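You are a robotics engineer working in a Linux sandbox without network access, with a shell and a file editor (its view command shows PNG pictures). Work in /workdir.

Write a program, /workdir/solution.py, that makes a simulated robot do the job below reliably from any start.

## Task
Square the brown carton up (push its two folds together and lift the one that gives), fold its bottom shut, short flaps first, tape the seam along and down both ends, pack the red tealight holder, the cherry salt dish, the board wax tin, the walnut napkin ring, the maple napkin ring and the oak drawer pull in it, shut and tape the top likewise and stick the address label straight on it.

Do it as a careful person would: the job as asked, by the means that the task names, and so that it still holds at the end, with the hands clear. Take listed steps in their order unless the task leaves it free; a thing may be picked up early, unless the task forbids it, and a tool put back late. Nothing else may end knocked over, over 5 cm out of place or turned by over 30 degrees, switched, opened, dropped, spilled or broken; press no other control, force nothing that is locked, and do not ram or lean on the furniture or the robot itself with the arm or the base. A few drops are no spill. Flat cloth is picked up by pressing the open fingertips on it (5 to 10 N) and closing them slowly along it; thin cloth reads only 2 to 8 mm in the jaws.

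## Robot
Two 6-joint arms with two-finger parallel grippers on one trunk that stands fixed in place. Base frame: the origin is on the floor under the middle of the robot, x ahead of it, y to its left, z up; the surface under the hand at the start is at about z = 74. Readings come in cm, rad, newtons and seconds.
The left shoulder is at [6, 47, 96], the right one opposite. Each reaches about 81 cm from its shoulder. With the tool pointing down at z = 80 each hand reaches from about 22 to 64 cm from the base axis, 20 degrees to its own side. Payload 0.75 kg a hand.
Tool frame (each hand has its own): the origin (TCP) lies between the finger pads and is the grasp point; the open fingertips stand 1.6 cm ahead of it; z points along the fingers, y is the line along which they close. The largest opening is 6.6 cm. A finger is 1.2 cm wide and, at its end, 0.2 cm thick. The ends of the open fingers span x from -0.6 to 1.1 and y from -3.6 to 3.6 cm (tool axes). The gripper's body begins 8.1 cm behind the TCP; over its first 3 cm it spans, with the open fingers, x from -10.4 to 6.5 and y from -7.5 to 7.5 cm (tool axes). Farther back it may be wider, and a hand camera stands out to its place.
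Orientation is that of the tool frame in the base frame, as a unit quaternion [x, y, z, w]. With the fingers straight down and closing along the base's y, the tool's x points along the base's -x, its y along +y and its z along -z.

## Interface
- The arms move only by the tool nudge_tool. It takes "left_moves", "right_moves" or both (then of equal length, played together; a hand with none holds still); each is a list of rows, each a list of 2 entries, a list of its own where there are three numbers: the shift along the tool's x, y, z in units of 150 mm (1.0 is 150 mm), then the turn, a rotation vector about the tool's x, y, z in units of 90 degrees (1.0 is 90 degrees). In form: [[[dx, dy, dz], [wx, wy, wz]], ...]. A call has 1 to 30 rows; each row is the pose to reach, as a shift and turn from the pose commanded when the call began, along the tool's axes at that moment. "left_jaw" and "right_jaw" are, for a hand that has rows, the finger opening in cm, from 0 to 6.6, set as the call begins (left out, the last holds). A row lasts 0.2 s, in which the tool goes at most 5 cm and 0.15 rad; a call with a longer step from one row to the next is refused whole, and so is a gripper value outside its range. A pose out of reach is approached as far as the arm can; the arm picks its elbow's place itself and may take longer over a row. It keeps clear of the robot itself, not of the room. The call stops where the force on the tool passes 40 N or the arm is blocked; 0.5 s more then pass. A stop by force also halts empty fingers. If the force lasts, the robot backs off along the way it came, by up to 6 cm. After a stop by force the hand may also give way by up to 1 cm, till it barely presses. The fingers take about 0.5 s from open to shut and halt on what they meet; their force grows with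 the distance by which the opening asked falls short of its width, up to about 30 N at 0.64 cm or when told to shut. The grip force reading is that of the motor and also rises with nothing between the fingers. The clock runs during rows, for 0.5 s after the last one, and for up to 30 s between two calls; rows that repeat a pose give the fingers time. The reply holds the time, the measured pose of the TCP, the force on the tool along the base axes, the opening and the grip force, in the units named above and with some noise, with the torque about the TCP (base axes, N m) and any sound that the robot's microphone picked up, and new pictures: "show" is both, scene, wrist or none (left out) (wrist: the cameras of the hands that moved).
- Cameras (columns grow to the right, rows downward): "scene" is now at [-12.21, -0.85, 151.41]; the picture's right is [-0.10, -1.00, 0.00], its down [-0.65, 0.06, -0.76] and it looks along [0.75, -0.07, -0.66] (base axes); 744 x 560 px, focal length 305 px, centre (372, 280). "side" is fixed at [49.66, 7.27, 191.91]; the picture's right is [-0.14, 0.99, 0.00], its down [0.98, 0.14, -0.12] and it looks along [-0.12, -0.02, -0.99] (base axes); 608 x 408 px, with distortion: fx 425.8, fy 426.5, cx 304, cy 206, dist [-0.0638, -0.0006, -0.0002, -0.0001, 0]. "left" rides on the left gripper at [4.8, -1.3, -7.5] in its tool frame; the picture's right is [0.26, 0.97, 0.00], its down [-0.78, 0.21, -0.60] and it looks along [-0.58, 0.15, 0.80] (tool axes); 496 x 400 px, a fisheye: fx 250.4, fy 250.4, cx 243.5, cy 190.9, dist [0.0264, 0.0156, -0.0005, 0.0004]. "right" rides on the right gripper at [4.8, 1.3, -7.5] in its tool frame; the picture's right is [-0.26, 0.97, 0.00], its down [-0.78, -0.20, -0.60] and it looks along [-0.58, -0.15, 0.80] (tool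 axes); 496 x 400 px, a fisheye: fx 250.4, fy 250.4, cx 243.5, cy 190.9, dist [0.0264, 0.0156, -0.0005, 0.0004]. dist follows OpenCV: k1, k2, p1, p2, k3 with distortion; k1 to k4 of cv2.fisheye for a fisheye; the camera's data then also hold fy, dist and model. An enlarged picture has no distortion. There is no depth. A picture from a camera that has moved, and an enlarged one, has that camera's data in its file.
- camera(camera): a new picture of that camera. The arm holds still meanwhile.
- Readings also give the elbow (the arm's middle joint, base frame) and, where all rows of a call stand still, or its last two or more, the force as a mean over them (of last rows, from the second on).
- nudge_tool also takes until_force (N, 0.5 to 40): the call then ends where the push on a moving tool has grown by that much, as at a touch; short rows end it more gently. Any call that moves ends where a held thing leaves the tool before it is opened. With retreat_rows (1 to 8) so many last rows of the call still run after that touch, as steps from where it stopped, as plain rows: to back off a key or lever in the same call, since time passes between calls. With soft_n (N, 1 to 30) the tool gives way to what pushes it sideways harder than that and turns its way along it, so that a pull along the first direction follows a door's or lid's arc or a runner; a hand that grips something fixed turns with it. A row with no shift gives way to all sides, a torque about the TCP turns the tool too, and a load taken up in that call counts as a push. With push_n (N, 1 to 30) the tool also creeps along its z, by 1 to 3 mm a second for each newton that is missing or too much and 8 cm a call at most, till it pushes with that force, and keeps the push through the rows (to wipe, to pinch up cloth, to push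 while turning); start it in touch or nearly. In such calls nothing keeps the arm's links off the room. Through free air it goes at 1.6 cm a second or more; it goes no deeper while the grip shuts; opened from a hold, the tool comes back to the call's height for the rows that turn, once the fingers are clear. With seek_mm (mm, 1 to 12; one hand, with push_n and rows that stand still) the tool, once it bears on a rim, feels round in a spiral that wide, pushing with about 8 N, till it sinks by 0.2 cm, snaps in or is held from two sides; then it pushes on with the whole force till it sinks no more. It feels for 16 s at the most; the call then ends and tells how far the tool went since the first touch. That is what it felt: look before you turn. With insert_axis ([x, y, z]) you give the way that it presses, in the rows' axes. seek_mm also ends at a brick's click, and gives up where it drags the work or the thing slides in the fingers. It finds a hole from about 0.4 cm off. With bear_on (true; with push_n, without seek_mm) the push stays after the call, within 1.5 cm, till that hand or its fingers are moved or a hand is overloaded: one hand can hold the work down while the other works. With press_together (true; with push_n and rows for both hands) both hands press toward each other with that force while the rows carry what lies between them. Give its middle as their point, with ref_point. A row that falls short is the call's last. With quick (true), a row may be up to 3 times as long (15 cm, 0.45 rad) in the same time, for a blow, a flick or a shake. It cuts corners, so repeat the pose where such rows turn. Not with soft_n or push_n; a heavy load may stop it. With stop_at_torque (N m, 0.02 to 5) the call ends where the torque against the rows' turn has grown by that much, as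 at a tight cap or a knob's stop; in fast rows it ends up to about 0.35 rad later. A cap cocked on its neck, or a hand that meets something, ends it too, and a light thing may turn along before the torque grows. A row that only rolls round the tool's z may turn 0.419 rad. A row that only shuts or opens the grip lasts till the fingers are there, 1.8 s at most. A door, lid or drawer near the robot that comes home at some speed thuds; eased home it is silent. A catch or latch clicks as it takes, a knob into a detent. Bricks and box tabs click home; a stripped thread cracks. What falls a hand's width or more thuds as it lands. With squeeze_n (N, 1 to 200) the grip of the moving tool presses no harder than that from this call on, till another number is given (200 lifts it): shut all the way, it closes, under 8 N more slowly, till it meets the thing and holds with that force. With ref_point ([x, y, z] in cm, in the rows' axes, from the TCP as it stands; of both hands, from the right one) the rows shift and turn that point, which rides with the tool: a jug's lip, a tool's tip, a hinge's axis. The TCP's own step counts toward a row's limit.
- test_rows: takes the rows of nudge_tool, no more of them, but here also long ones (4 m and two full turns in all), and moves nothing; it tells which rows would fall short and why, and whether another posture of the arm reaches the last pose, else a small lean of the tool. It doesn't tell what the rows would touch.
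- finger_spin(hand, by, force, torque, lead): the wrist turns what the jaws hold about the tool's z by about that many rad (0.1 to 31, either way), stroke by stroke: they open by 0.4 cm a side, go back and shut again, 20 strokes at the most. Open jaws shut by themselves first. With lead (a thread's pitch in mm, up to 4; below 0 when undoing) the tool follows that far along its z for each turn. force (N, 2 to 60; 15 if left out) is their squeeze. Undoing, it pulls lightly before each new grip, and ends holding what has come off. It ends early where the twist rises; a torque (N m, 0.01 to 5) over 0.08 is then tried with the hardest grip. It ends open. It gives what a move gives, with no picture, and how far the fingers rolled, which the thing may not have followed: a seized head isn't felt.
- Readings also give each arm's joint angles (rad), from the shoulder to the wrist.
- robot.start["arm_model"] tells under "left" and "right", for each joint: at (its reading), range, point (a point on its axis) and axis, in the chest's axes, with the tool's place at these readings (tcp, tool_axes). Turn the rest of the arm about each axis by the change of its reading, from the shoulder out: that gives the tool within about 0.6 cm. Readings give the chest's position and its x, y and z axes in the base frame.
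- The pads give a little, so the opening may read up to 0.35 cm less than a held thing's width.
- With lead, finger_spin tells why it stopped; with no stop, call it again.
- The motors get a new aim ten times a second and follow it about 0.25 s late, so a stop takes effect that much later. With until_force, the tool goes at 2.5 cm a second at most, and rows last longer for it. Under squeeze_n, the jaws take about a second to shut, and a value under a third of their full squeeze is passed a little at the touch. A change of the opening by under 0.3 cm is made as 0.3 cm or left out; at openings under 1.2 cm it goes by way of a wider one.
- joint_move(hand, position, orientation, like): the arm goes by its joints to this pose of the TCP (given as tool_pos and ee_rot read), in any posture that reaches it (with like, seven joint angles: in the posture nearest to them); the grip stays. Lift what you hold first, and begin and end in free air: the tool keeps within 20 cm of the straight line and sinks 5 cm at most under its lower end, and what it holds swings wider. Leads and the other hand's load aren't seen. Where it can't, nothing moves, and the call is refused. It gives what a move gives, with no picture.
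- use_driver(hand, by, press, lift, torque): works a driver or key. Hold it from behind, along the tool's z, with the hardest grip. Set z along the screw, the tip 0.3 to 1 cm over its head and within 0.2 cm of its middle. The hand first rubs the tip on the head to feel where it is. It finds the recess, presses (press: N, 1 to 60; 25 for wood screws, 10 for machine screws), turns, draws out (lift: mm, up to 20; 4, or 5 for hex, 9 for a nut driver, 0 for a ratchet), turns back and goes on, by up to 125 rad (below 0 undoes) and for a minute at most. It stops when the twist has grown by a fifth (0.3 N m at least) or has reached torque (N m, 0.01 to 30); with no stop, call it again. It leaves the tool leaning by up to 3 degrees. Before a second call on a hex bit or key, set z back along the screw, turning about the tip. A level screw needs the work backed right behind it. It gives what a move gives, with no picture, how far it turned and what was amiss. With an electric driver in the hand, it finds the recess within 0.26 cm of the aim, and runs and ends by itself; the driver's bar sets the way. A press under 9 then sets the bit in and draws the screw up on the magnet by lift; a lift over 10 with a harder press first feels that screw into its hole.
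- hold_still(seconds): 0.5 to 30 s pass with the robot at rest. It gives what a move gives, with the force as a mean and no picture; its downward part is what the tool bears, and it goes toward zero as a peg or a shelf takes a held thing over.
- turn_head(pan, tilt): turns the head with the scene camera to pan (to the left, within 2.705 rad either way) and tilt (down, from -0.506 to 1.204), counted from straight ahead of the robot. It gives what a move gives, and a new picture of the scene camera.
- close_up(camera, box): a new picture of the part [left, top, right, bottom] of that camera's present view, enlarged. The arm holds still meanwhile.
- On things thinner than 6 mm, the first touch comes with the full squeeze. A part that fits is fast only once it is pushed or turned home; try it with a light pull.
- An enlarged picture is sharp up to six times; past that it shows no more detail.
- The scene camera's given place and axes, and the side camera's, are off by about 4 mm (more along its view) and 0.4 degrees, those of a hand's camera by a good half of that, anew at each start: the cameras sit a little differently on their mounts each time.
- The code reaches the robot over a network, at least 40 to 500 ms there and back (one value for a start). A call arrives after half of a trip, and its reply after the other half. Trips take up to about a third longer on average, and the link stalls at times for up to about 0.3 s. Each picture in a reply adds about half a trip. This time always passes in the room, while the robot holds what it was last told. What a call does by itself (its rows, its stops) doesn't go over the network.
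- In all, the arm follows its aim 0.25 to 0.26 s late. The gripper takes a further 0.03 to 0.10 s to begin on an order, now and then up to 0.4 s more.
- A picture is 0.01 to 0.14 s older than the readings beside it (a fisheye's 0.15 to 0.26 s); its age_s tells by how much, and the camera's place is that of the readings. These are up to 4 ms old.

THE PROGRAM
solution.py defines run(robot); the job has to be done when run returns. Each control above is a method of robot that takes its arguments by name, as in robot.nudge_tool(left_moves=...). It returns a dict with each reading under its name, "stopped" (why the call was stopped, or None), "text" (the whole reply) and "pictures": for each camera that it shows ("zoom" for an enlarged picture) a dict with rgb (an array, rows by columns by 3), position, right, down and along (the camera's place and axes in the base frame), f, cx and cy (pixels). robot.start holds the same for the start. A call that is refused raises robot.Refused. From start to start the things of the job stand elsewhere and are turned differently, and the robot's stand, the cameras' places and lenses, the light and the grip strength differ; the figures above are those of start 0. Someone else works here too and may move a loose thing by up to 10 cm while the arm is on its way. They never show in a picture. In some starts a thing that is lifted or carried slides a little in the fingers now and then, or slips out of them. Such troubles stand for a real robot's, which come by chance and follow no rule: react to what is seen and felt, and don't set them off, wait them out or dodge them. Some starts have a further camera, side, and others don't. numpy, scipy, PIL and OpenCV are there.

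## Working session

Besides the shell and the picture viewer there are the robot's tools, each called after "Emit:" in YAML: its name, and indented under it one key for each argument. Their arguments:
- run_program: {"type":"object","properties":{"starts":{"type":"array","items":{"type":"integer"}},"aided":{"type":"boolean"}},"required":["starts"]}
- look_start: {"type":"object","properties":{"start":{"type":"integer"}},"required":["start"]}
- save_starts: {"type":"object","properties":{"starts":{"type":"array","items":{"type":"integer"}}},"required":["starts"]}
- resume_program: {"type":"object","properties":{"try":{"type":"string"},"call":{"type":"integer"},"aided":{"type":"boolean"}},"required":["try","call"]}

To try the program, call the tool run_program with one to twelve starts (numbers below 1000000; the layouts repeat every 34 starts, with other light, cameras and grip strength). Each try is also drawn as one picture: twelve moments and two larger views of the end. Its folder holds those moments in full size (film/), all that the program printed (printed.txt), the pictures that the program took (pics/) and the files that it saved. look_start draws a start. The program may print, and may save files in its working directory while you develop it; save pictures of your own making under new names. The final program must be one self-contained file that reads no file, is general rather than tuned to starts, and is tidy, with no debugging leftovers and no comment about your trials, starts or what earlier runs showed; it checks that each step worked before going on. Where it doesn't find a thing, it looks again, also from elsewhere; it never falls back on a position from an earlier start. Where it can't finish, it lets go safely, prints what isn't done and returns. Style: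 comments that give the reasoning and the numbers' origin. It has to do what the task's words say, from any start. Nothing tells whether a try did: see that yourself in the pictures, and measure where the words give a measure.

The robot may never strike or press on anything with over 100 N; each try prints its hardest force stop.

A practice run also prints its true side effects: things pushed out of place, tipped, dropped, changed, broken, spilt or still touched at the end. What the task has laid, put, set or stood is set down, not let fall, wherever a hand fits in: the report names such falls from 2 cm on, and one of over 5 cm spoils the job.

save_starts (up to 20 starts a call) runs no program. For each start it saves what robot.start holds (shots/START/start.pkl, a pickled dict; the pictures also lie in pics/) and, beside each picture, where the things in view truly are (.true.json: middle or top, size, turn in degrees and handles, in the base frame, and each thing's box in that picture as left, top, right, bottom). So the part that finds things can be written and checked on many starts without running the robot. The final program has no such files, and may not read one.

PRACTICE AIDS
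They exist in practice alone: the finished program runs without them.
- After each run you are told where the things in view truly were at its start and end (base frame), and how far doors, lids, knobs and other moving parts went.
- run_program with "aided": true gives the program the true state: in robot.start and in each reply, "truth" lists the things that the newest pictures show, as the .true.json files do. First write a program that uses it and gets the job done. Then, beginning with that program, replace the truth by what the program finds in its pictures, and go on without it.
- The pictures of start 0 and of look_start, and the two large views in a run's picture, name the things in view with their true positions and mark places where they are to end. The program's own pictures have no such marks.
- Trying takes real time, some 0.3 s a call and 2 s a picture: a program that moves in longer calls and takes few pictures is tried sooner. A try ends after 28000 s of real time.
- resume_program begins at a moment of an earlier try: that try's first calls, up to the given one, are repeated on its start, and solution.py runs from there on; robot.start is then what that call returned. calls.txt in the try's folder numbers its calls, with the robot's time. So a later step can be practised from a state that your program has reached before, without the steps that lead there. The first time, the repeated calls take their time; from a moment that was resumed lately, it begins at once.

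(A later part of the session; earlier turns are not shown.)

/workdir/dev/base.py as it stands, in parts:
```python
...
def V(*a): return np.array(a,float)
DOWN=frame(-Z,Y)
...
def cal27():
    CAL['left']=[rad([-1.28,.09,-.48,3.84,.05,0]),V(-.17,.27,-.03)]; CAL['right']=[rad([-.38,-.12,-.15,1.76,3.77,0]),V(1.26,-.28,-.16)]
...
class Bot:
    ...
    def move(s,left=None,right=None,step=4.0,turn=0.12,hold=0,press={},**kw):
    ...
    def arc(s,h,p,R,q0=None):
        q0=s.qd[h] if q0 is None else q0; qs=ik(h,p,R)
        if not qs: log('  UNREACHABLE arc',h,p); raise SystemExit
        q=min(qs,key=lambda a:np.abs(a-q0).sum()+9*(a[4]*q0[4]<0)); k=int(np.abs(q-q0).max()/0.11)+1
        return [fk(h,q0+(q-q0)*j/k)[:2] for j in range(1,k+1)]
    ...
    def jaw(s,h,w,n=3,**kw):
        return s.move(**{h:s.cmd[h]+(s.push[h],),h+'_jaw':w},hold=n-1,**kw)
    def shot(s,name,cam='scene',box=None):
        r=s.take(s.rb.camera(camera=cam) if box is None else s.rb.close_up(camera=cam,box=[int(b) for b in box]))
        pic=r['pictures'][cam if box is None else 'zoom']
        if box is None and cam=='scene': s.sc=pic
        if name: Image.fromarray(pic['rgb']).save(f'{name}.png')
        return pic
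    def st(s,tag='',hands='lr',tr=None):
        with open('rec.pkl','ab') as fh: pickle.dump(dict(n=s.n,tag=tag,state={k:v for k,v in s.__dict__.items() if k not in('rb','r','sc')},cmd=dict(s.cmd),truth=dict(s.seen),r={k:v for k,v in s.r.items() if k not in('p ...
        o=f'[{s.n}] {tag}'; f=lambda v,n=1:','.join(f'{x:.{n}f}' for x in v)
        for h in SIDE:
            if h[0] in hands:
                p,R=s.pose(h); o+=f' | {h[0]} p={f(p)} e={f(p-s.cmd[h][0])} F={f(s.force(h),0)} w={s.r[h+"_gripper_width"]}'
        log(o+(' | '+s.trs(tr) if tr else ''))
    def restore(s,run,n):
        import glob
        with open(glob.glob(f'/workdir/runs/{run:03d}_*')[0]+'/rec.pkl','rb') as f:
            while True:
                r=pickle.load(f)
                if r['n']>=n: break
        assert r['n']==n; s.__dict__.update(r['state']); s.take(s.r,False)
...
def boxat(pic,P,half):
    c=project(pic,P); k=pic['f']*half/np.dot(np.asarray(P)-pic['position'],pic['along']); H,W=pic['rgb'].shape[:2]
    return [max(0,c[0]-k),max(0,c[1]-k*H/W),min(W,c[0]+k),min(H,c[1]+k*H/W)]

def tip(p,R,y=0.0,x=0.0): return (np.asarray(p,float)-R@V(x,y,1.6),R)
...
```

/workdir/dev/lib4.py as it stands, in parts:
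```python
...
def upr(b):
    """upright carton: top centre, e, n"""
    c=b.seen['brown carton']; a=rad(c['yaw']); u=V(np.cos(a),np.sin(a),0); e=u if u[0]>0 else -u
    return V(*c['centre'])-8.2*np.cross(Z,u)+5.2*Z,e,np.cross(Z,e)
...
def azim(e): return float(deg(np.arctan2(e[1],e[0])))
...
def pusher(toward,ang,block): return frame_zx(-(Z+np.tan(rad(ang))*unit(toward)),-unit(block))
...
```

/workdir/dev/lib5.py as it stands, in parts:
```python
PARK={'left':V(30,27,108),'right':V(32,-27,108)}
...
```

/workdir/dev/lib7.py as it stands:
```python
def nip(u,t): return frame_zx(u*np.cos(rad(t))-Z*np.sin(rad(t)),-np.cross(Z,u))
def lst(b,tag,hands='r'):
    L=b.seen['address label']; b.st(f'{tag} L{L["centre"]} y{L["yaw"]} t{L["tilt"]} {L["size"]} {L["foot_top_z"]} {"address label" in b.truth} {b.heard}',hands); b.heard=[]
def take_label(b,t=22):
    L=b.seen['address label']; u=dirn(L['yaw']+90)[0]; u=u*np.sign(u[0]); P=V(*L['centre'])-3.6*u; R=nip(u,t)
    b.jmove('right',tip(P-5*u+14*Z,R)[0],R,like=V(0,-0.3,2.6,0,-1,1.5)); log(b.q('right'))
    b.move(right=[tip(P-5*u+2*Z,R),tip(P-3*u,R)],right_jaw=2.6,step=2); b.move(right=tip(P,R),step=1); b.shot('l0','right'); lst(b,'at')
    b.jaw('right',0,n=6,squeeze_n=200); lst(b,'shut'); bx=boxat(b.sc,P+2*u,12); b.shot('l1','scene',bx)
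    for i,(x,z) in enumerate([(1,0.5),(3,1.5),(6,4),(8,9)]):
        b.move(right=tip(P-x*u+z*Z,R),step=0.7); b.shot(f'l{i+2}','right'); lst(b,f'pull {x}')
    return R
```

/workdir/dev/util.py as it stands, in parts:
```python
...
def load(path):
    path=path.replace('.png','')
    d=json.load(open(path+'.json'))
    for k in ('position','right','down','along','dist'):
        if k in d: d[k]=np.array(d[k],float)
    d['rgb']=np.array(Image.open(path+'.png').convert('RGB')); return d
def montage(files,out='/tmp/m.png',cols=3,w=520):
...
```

Emit:
resume_program:
  try: "066_start27"
  call: 345
  aided: true

```text
start 27: the program ran to its end; ended at 813 s after 26 calls; force stops 0; side effects: order label is still touched; picture: runs/068_start27/film.png
truly, at the start (base frame, cm): brown carton middle [37.0, 18.4, 74.2], turned -89.0 degrees; red tealight holder middle [51.9, 47.2, 76.9], turned -100.0 degrees; brown carton inside top [32.6, 18.3, 82.3], turned -89.0 degrees; cherry salt dish middle [33.2, 41.6, 76.7], turned -100.0 degrees; board wax tin middle [50.4, 38.6, 76.3], turned -100.0 degrees; walnut napkin ring middle [34.8, 50.3, 76.7], turned -100.0 degrees; maple napkin ring middle [41.8, 40.1, 76.7], turned -100.0 degrees; oak drawer pull middle [43.4, 48.7, 76.9], turned -100.0 degrees; address label middle [49.7, -41.0, 81.5], turned -90.0 degrees; brown carton back bottom flap middle [28.3, 2.2, 75.1], turned to 0.0 degrees (shut 90.0, open 0.0); brown carton back wall middle [37.4, 2.4, 75.1], turned to 178.0 degrees (shut 90.0, open 0.0); brown carton back top flap middle [46.5, 2.6, 75.1], turned to 0.0 degrees (shut 90.0, open 0.0); brown carton front bottom flap middle [27.9, 18.2, 74.2], turned to 0.0 degrees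 (shut 90.0, open 0.0); brown carton left bottom flap middle [28.2, 21.2, 74.8], turned to 0.0 degrees (shut 90.0, open 0.0); brown carton left wall middle [37.0, 21.4, 74.8], turned to 2.0 degrees (shut 90.0, open 0.0); brown carton front top flap middle [46.2, 18.6, 74.2], turned to 0.0 degrees (shut 90.0, open 0.0)
truly, at the end (base frame, cm): brown carton middle [31.1, -7.2, 79.2], turned 149.0 degrees; address label middle [36.8, -7.8, 94.9], turned -9.0 degrees; brown carton front top flap middle [33.2, -3.8, 84.3], turned to 90.2 degrees (shut 90.0, open 0.0); brown carton left top flap middle [41.4, -3.9, 83.9], turned to 90.0 degrees (shut 90.0, open 0.0); brown carton back top flap middle [37.4, 3.3, 84.3], turned to 90.3 degrees (shut 90.0, open 0.0); brown carton left wall middle [44.9, -6.0, 79.2], turned to 90.0 degrees (shut 90.0, open 0.0); brown carton right top flap middle [29.2, 3.4, 83.9], turned to 90.0 degrees (shut 90.0, open 0.0); brown carton back wall middle [39.5, 6.8, 79.2], turned to 90.0 degrees (shut 90.0, open 0.0); brown carton left bottom flap middle [41.4, -3.9, 74.5], turned to 89.7 degrees (shut 90.0, open 0.0); brown carton right wall middle [25.7, 5.5, 79.2], turned to 90.0 degrees (shut 90.0, open 0.0); red tape gun middle [47.4, -27.1, 76.9], turned 4.0 degrees; label feeder middle [53.0, -41.0, 77.7], turned -90.0 degrees; carton leaflet middle [78.0, 3.0, 87.3], turned -90.0 degrees; order board middle [42.6, 44.4, 74.6], turned -100.0 degrees
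truly, parts that move: brown carton back bottom flap turns from 90 (shut) to 0 (open) degrees: 0 at the start, 0 to 0 on the way, 0 at the end; brown carton back wall turns from 90 (shut) to 0 (open) degrees: 178 at the start, 90 to 178 on the way, 90 at the end; brown carton back top flap turns from 90 (shut) to 0 (open) degrees: 0 at the start, 0 to 90.3 on the way, 90.3 at the end; brown carton front bottom flap turns from 90 (shut) to 0 (open) degrees: 0 at the start, 0 to 0 on the way, 0 at the end; brown carton left bottom flap turns from 90 (shut) to 0 (open) degrees: 0 at the start, 0 to 89.7 on the way, 89.7 at the end; brown carton left wall turns from 90 (shut) to 0 (open) degrees: 2 at the start, 2 to 90 on the way, 90 at the end; brown carton front top flap turns from 90 (shut) to 0 (open) degrees: 0 at the start, 0 to 90.2 on the way, 90.2 at the end; brown carton left top flap turns from 90 (shut) to 0 (open) degrees: 90 at the start, 90 to 90 on the way, 90 at the end
```

```bash
cd /workdir; cut -c1-250 runs/068_start27/log.txt; rm -f /tmp/m.png; python3 dev/util.py 4 400 'l?.png'
```

```text
[ 0.43 -0.35  2.77 -2.39  0.5   1.04]
[276] at L[49.7, -41.0, 81.5] y-90.0 t0 [7.0, 10.0, 0.0] [81.4, 81.6] True [] | r p=44.5,-41.1,82.2 e=-0.1,-0.1,0.1 F=-2,-1,-3 w=2.58
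[277] shut L[49.9, -40.9, 82.1] y-89.0 t0 [7.0, 10.0, 0.0] [81.5, 82.7] True [] | r p=44.8,-41.0,82.8 e=0.1,0.0,0.7 F=-9,-1,7 w=0.01
[280] pull 1 L[48.9, -41.1, 82.2] y-89.0 t1 [7.0, 10.0, 0.0] [81.5, 82.8] True [] | r p=43.7,-41.0,82.9 e=0.1,-0.0,0.3 F=4,0,-3 w=0.01
[282] pull 3 L[46.8, -41.0, 82.6] y-89.0 t12 [7.0, 10.0, 0.0] [81.5, 83.8] True [] | r p=41.8,-41.0,83.8 e=0.1,-0.0,0.2 F=2,0,-3 w=0.01
[284] pull 6 L[43.3, -41.1, 83.8] y-89.0 t29 [7.0, 10.0, 0.0] [81.5, 86.1] True [] | r p=38.7,-41.0,86.2 e=0.0,-0.0,0.1 F=1,0,-5 w=0.01
[286] pull 8 L[41.1, -41.2, 88.4] y-89.0 t33 [7.0, 10.0, 0.0] [85.8, 91.0] True [] | r p=36.6,-41.1,91.1 e=-0.1,-0.1,0.0 F=3,1,-3 w=0.01
1 25 1 [] 
1 25 -1 [array([ 84.,  57.,  57., -58.,  96.,  33.]), array([  84.,   57.,   57.,  122., -104., -147.])] right hand would fall short: row 1 (row 1: the arm would meet the robot's body; short by 5.2 cm and 0.052 rad; no clear posture reaches the last 
1 35 1 [] 
1 35 -1 [array([ 82.,  52.,  61., -51.,  90.,  32.]), array([  82.,   52.,   61.,  129.,  -98., -148.])] every row is in reach
1 45 1 [] 
1 45 -1 [array([ 80.,  48.,  64., -43.,  85.,  29.]), array([  80.,   48.,   64.,  137.,  -92., -151.])] every row is in reach
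-1 25 1 [] 
-1 25 -1 [array([ 35.,  57.,  58.,  55.,  95., 147.]), array([  35.,   57.,   58., -125., -103.,  -33.])] right hand would fall short: row 1 (row 1: joint 4 at its end (1 is at the shoulder); short by 29.2 cm and 2.339 rad; another posture of the arm
-1 35 1 [] 
-1 35 -1 [array([ 37.,  52.,  62.,  48.,  90., 148.]), array([  37.,   52.,   62., -132.,  -97.,  -32.])] right hand would fall short: row 1 (row 1: joint 4 at its end (1 is at the shoulder); short by 28.9 cm and 2.304 rad; another posture of the arm
-1 45 1 [] 
-1 45 -1 [array([ 39.,  47.,  65.,  40.,  84., 151.]), array([  39.,   47.,   65., -140.,  -92.,  -29.])] right hand would fall short: row 1 (row 1: joint 4 at its end (1 is at the shoulder); short by 28.6 cm and 2.269 rad; another posture of the arm
[296] show L[36.8, -7.8, 94.9] y-9.0 t39 [7.0, 10.0, 0.0] [91.8, 97.9] True [] | r p=36.0,-12.0,98.1 e=-0.0,-0.0,0.1 F=-3,-2,0 w=0.01
7
```

View /tmp/m.png

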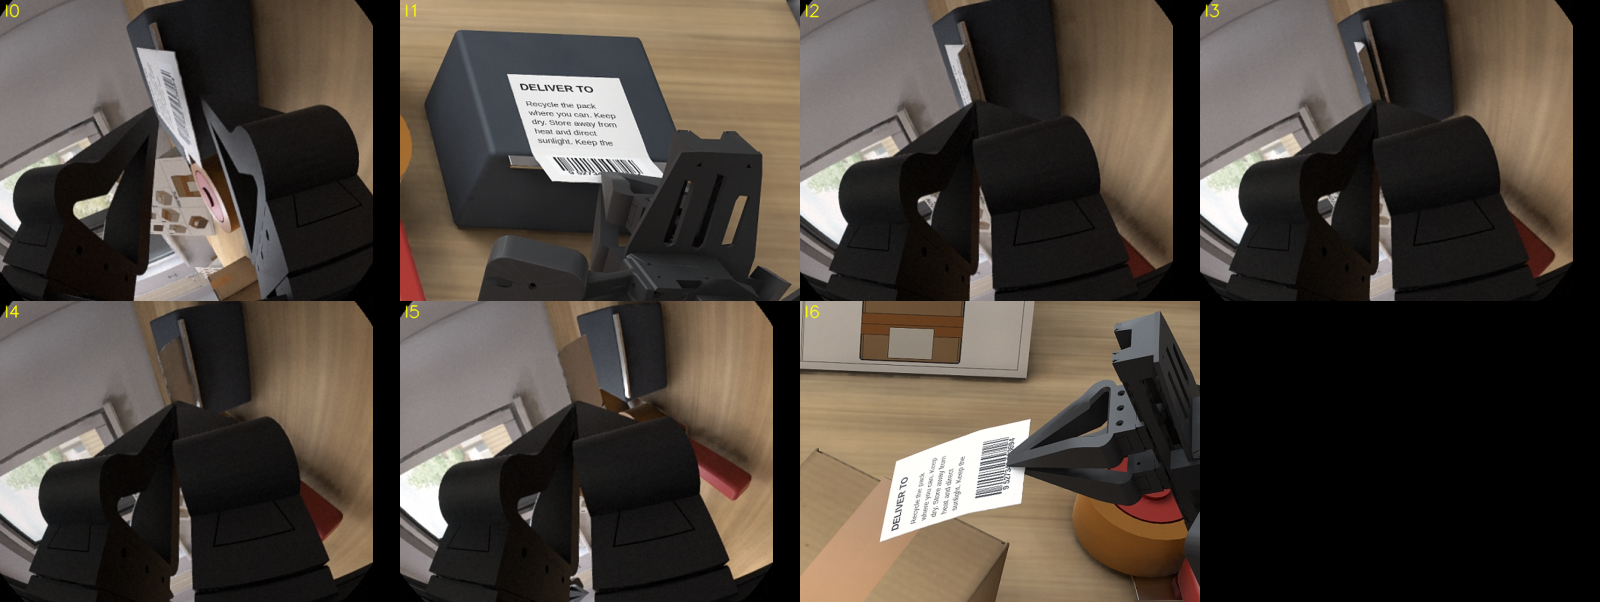

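```bash
cd /workdir/dev; cat > e27.py <<'E'
def run(robot):
    cal27(); b=Bot(robot); b.restore(68,296); b.heard=[]
    c,e,n=upr(b); R=nip(e,35); m=c-4.1*n+0.1*Z; bx=boxat(b.sc if hasattr(b,'sc') else b.shot(None),c,13)
    def rel(tag,hands='r'):
        L=b.seen['address label']; d=V(*L['centre'])-m
        b.st(f'{tag} L({d@e:.1f},{d@n:.1f},{d[2]:.1f}) y{L["yaw"]-azim(e)+90:.0f} t{L["tilt"]} {L["foot_top_z"]} {b.heard}',hands); b.heard=[]
    b.move(right=b.arc('right',*tip(m-1.5*e+10*Z,R))); b.shot('l0','scene',bx); rel('above')
    for i,(x,z) in enumerate([(-1.5,7),(-1.8,5.5),(-2.6,3.5),(-3.3,1.8),(-3.5,0.7)]):
        b.move(right=tip(m+x*e+z*Z,R),step=1); rel(f'{x},{z}')
        if i in(2,4): b.shot(f'l{i}','scene',bx)
    RS=pusher(n,38,n)
    b.move(left=b.arc('left',*tip(m+3*e+6*Z+2*n,RS)))
    for x in (3.5,1):
        b.move(left=[tip(m+x*e+1.5*Z,RS),tip(m+x*e,RS)+(8*Z,)],step=1); rel(f'press {x}','l')
        if x>2: b.move(left=tip(m+x*e+1.5*Z,RS),step=1)
    b.shot('l5','scene',bx)
    b.jaw('right',0.8,n=5); rel('open'); b.move(right=[tip(m-6*e+1.2*Z,R),tip(m-8*e+5*Z,R)],step=0.7); rel('out'); b.shot('l6','scene',bx)
    b.move(right=b.arc('right',PARK['right'],DOWN))
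    for x in (-1.5,-4):
        b.move(left=[tip(b.cmd['left'][0]+1.6*RS[:,2]+1.5*Z,RS),tip(m+x*e+2.5*Z,RS),tip(m+x*e+1*Z,RS),tip(m+x*e,RS)+(8*Z,)],step=1); rel(f'press {x}','l')
    b.move(left=[tip(m-4*e+3*Z,RS),tip(m+15*Z+15*n,RS)]); b.shot('l7','scene',bx); rel('end')
E
./mk.sh lib2.py lib3.py lib4.py lib5.py lib6.py lib7.py e27.py; python3 mock.py 68 296; tail -2 ../runs/068*/calls.txt | cut -c1-80
```

```text
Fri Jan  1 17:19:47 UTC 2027
mock ok
370 812.7 s nudge_tool
371 812.9 s close_up
```

Emit:
resume_program:
  try: "068_start27"
  call: 371
  aided: true

```text
start 27: the program ran to its end; ended at 857 s after 24 calls; force stops 0; side effects: none; picture: runs/069_start27/film.png
truly, at the start (base frame, cm): brown carton middle [37.0, 18.4, 74.2], turned -89.0 degrees; red tealight holder middle [51.9, 47.2, 76.9], turned -100.0 degrees; brown carton inside top [32.6, 18.3, 82.3], turned -89.0 degrees; cherry salt dish middle [33.2, 41.6, 76.7], turned -100.0 degrees; board wax tin middle [50.4, 38.6, 76.3], turned -100.0 degrees; walnut napkin ring middle [34.8, 50.3, 76.7], turned -100.0 degrees; maple napkin ring middle [41.8, 40.1, 76.7], turned -100.0 degrees; oak drawer pull middle [43.4, 48.7, 76.9], turned -100.0 degrees; address label middle [49.7, -41.0, 81.5], turned -90.0 degrees; brown carton back bottom flap middle [28.3, 2.2, 75.1], turned to 0.0 degrees (shut 90.0, open 0.0); brown carton back wall middle [37.4, 2.4, 75.1], turned to 178.0 degrees (shut 90.0, open 0.0); brown carton back top flap middle [46.5, 2.6, 75.1], turned to 0.0 degrees (shut 90.0, open 0.0); brown carton front bottom flap middle [27.9, 18.2, 74.2], turned to 0.0 degrees (shut 90.0, open 0.0); brown carton left bottom flap middle [28.2, 21.2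, 74.8], turned to 0.0 degrees (shut 90.0, open 0.0); brown carton left wall middle [37.0, 21.4, 74.8], turned to 2.0 degrees (shut 90.0, open 0.0); brown carton front top flap middle [46.2, 18.6, 74.2], turned to 0.0 degrees (shut 90.0, open 0.0)
truly, at the end (base frame, cm): brown carton middle [31.1, -7.1, 79.2], turned 148.0 degrees; address label middle [33.5, -3.8, 84.5], turned -120.0 degrees; brown carton back top flap middle [37.5, 3.4, 84.3], turned to 90.2 degrees (shut 90.0, open 0.0); brown carton right top flap middle [29.3, 3.6, 83.9], turned to 90.0 degrees (shut 90.0, open 0.0); brown carton back wall middle [39.6, 6.9, 79.2], turned to 90.0 degrees (shut 90.0, open 0.0); brown carton left top flap middle [41.4, -3.8, 83.9], turned to 90.0 degrees (shut 90.0, open 0.0); brown carton front top flap middle [33.2, -3.6, 84.3], turned to 90.3 degrees (shut 90.0, open 0.0); brown carton right wall middle [25.8, 5.8, 79.2], turned to 90.0 degrees (shut 90.0, open 0.0); brown carton left wall middle [44.9, -5.9, 79.2], turned to 90.0 degrees (shut 90.0, open 0.0); red tape gun middle [47.4, -27.1, 76.9], turned 4.0 degrees; label feeder middle [53.0, -41.0, 77.7], turned -90.0 degrees; carton leaflet middle [78.0, 3.0, 87.3], turned -90.0 degrees; order board middle [42.6, 44.4, 74.6], turned -100.0 degrees
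truly, parts that move: brown carton back bottom flap turns from 90 (shut) to 0 (open) degrees: 0 at the start, 0 to 0 on the way, 0 at the end; brown carton back wall turns from 90 (shut) to 0 (open) degrees: 178 at the start, 90 to 178 on the way, 90 at the end; brown carton back top flap turns from 90 (shut) to 0 (open) degrees: 0 at the start, 0 to 90.3 on the way, 90.2 at the end; brown carton front bottom flap turns from 90 (shut) to 0 (open) degrees: 0 at the start, 0 to 0 on the way, 0 at the end; brown carton left bottom flap turns from 90 (shut) to 0 (open) degrees: 0 at the start, 0 to 0 on the way, 0 at the end; brown carton left wall turns from 90 (shut) to 0 (open) degrees: 2 at the start, 2 to 90 on the way, 90 at the end; brown carton front top flap turns from 90 (shut) to 0 (open) degrees: 0 at the start, 0 to 90.3 on the way, 90.3 at the end; brown carton left top flap turns from 90 (shut) to 0 (open) degrees: 90 at the start, 90 to 90 on the way, 90 at the end
```

```bash
cd /workdir; cut -c1-200 runs/069_start27/log.txt; rm -f /tmp/m.png; python3 dev/util.py 3 480 'l?.png'
```

```text
[300] above L(1.5,-0.0,7.8) y1 t43 [89.0, 95.6] [] | r p=30.9,-2.2,95.7 e=0.1,0.0,0.3 F=-1,-5,0 w=0.01
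[301] -1.5,7 L(1.3,-0.1,4.5) y1 t44 [85.6, 92.4] [] | r p=30.8,-2.3,92.5 e=-0.0,-0.0,0.1 F=-0,2,1 w=0.01
[302] -1.8,5.5 L(1.2,-0.1,3.2) y1 t41 [84.4, 90.9] [] | r p=30.5,-2.1,91.0 e=-0.1,0.0,0.1 F=-1,2,1 w=0.01
[303] -2.6,3.5 L(1.0,0.1,2.2) y1 t26 [84.4, 88.9] [] | r p=29.8,-1.6,89.0 e=-0.0,0.1,0.1 F=-0,-4,1 w=0.01
[305] -3.3,1.8 L(0.6,-0.1,1.3) y1 t10 [84.4, 87.2] [] | r p=29.3,-1.4,87.3 e=0.1,-0.1,0.0 F=-1,-6,0 w=0.01
[306] -3.5,0.7 L(0.6,-0.0,0.9) y1 t0 [84.4, 86.4] [] | r p=29.3,-1.3,86.5 e=0.2,-0.1,0.4 F=-2,-9,6 w=0.01
[309] press 3.5 L(0.5,0.1,0.9) y1 t0 [84.4, 86.4] [] | l p=36.7,-4.5,85.9 e=-0.0,0.2,0.1 F=0,4,14 w=0.0
[311] press 1 L(0.5,0.1,0.9) y1 t0 [84.4, 86.4] [] | l p=34.4,-3.2,85.9 e=-0.1,0.2,0.1 F=-3,6,11 w=0.0
[313] open L(0.4,0.1,0.6) y1 t0 [84.4, 85.8] [] | r p=29.2,-1.1,86.2 e=0.1,0.1,0.1 F=0,-2,2 w=0.83
[314] out L(0.3,0.1,0.1) y1 t0 [84.4, 84.8] [] | r p=25.3,1.1,90.9 e=0.1,0.0,0.5 F=-0,-1,-3 w=0.83
[317] press -1.5 L(0.3,0.1,0.0) y1 t0 [84.4, 84.6] [] | l p=32.3,-1.9,85.9 e=-0.1,0.2,0.1 F=0,4,10 w=0.0
[318] press -4 L(0.3,0.1,0.0) y1 t0 [84.4, 84.5] [] | l p=30.3,-0.6,85.9 e=-0.0,0.2,0.1 F=-2,6,12 w=0.0
[320] end L(0.3,0.1,0.0) y1 t0 [84.4, 84.5] [] | r p=31.9,-27.1,108.0 e=-0.1,-0.1,0.0 F=2,2,0 w=0.83
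6
```

View /tmp/m.png

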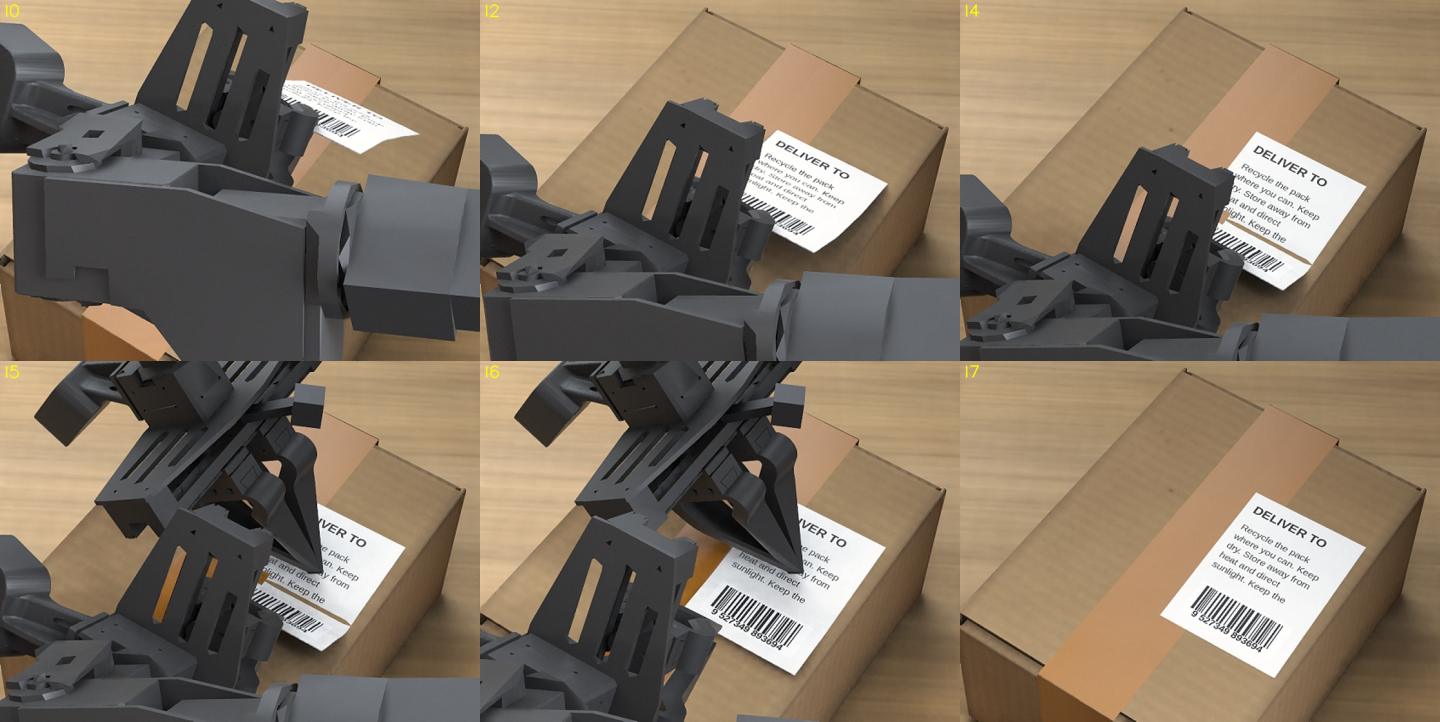

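```bash
cd /workdir
ls shots/27 shots/27/pics; python3 - <<'E'
import sys,glob,pickle; sys.path.insert(0,'/workdir/dev')
from util import *
ims=[]
for s in range(34):
    S=pickle.load(open(f'/workdir/shots/{s}/start.pkl','rb')); p=S['pictures']['scene']
    if s%3==0: ims.append(p['rgb'])
    if s%3==0: print(s,np.round(p['position'],1),round(p['f']),p['rgb'].shape,S['head pan, tilt'],S['left_tool_pos'],S['right_tool_pos'],S['chest position'],'side' in S['pictures'])
montage(ims,cols=4,w=480)
E
```

```text
shots/27:
pics
start.pkl

shots/27/pics:
000_left.json
000_left.png
000_left.true.json
000_right.json
000_right.png
000_right.true.json
000_scene.json
000_scene.png
000_scene.true.json
000_side.json
000_side.png
000_side.true.json
0 [-12.2  -0.8 151.4] 305 (560, 744, 3) [-0.099, 0.714] [37.23, 35.49, 102.64] [28.68, 2.02, 94.79] [0.0, -0.01, 96.0] True
3 [-13.8   0.  149. ] 297 (560, 744, 3) [0.003, 1.023] [41.42, 38.24, 98.19] [28.79, -0.89, 101.54] [-0.01, 0.01, 96.0] True
6 [-12.4   0.7 151. ] 297 (560, 744, 3) [0.089, 0.763] [32.32, 32.97, 103.22] [28.6, 3.59, 97.99] [0.01, -0.01, 95.99] True
9 [-12.5   1.  150.9] 289 (560, 744, 3) [0.122, 0.77] [34.39, 41.37, 106.76] [28.75, -2.22, 103.45] [-0.0, -0.01, 96.01] True
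12 [-13.8  -0.  149. ] 326 (560, 744, 3) [-0.003, 1.025] [42.21, 22.27, 99.63] [34.56, -6.48, 98.28] [0.01, -0.0, 96.0] True
15 [-12.8  -0.2 150.4] 287 (560, 744, 3) [-0.03, 0.841] [35.46, 22.1, 103.95] [28.38, -4.96, 105.39] [0.01, -0.01, 96.01] True
18 [-13.2  -0.9 149.8] 293 (560, 744, 3) [-0.12, 0.915] [39.31, 31.55, 102.82] [28.67, -2.93, 105.9] [0.0, 0.01, 95.98] True
21 [-12.8  -1.9 150.6] 341 (560, 744, 3) [-0.234, 0.806] [43.89, 28.3, 100.83] [34.0, -9.29, 102.49] [-0.0, 0.0, 96.0] True
24 [-14.5  -0.  148.4] 283 (560, 744, 3) [-0.003, 1.121] [34.02, 36.57, 102.87] [28.61, 3.34, 94.81] [0.01, 0.01, 96.0] True
27 [-13.    0.5 150.1] 293 (560, 744, 3) [0.068, 0.874] [33.3, 47.67, 105.42] [28.71, 1.98, 94.79] [-0.0, 0.01, 96.0] True
30 [-12.5  -0.6 150.8] 326 (560, 744, 3) [-0.079, 0.787] [38.53, 30.16, 100.73] [34.48, -7.13, 102.06] [0.0, -0.0, 95.99] True
33 [-12.1  -0.3 151.6] 365 (560, 744, 3) [-0.037, 0.695] [23.49, 78.48, 98.78] [28.5, -4.35, 102.49] [-0.01, -0.0, 96.0] True
```

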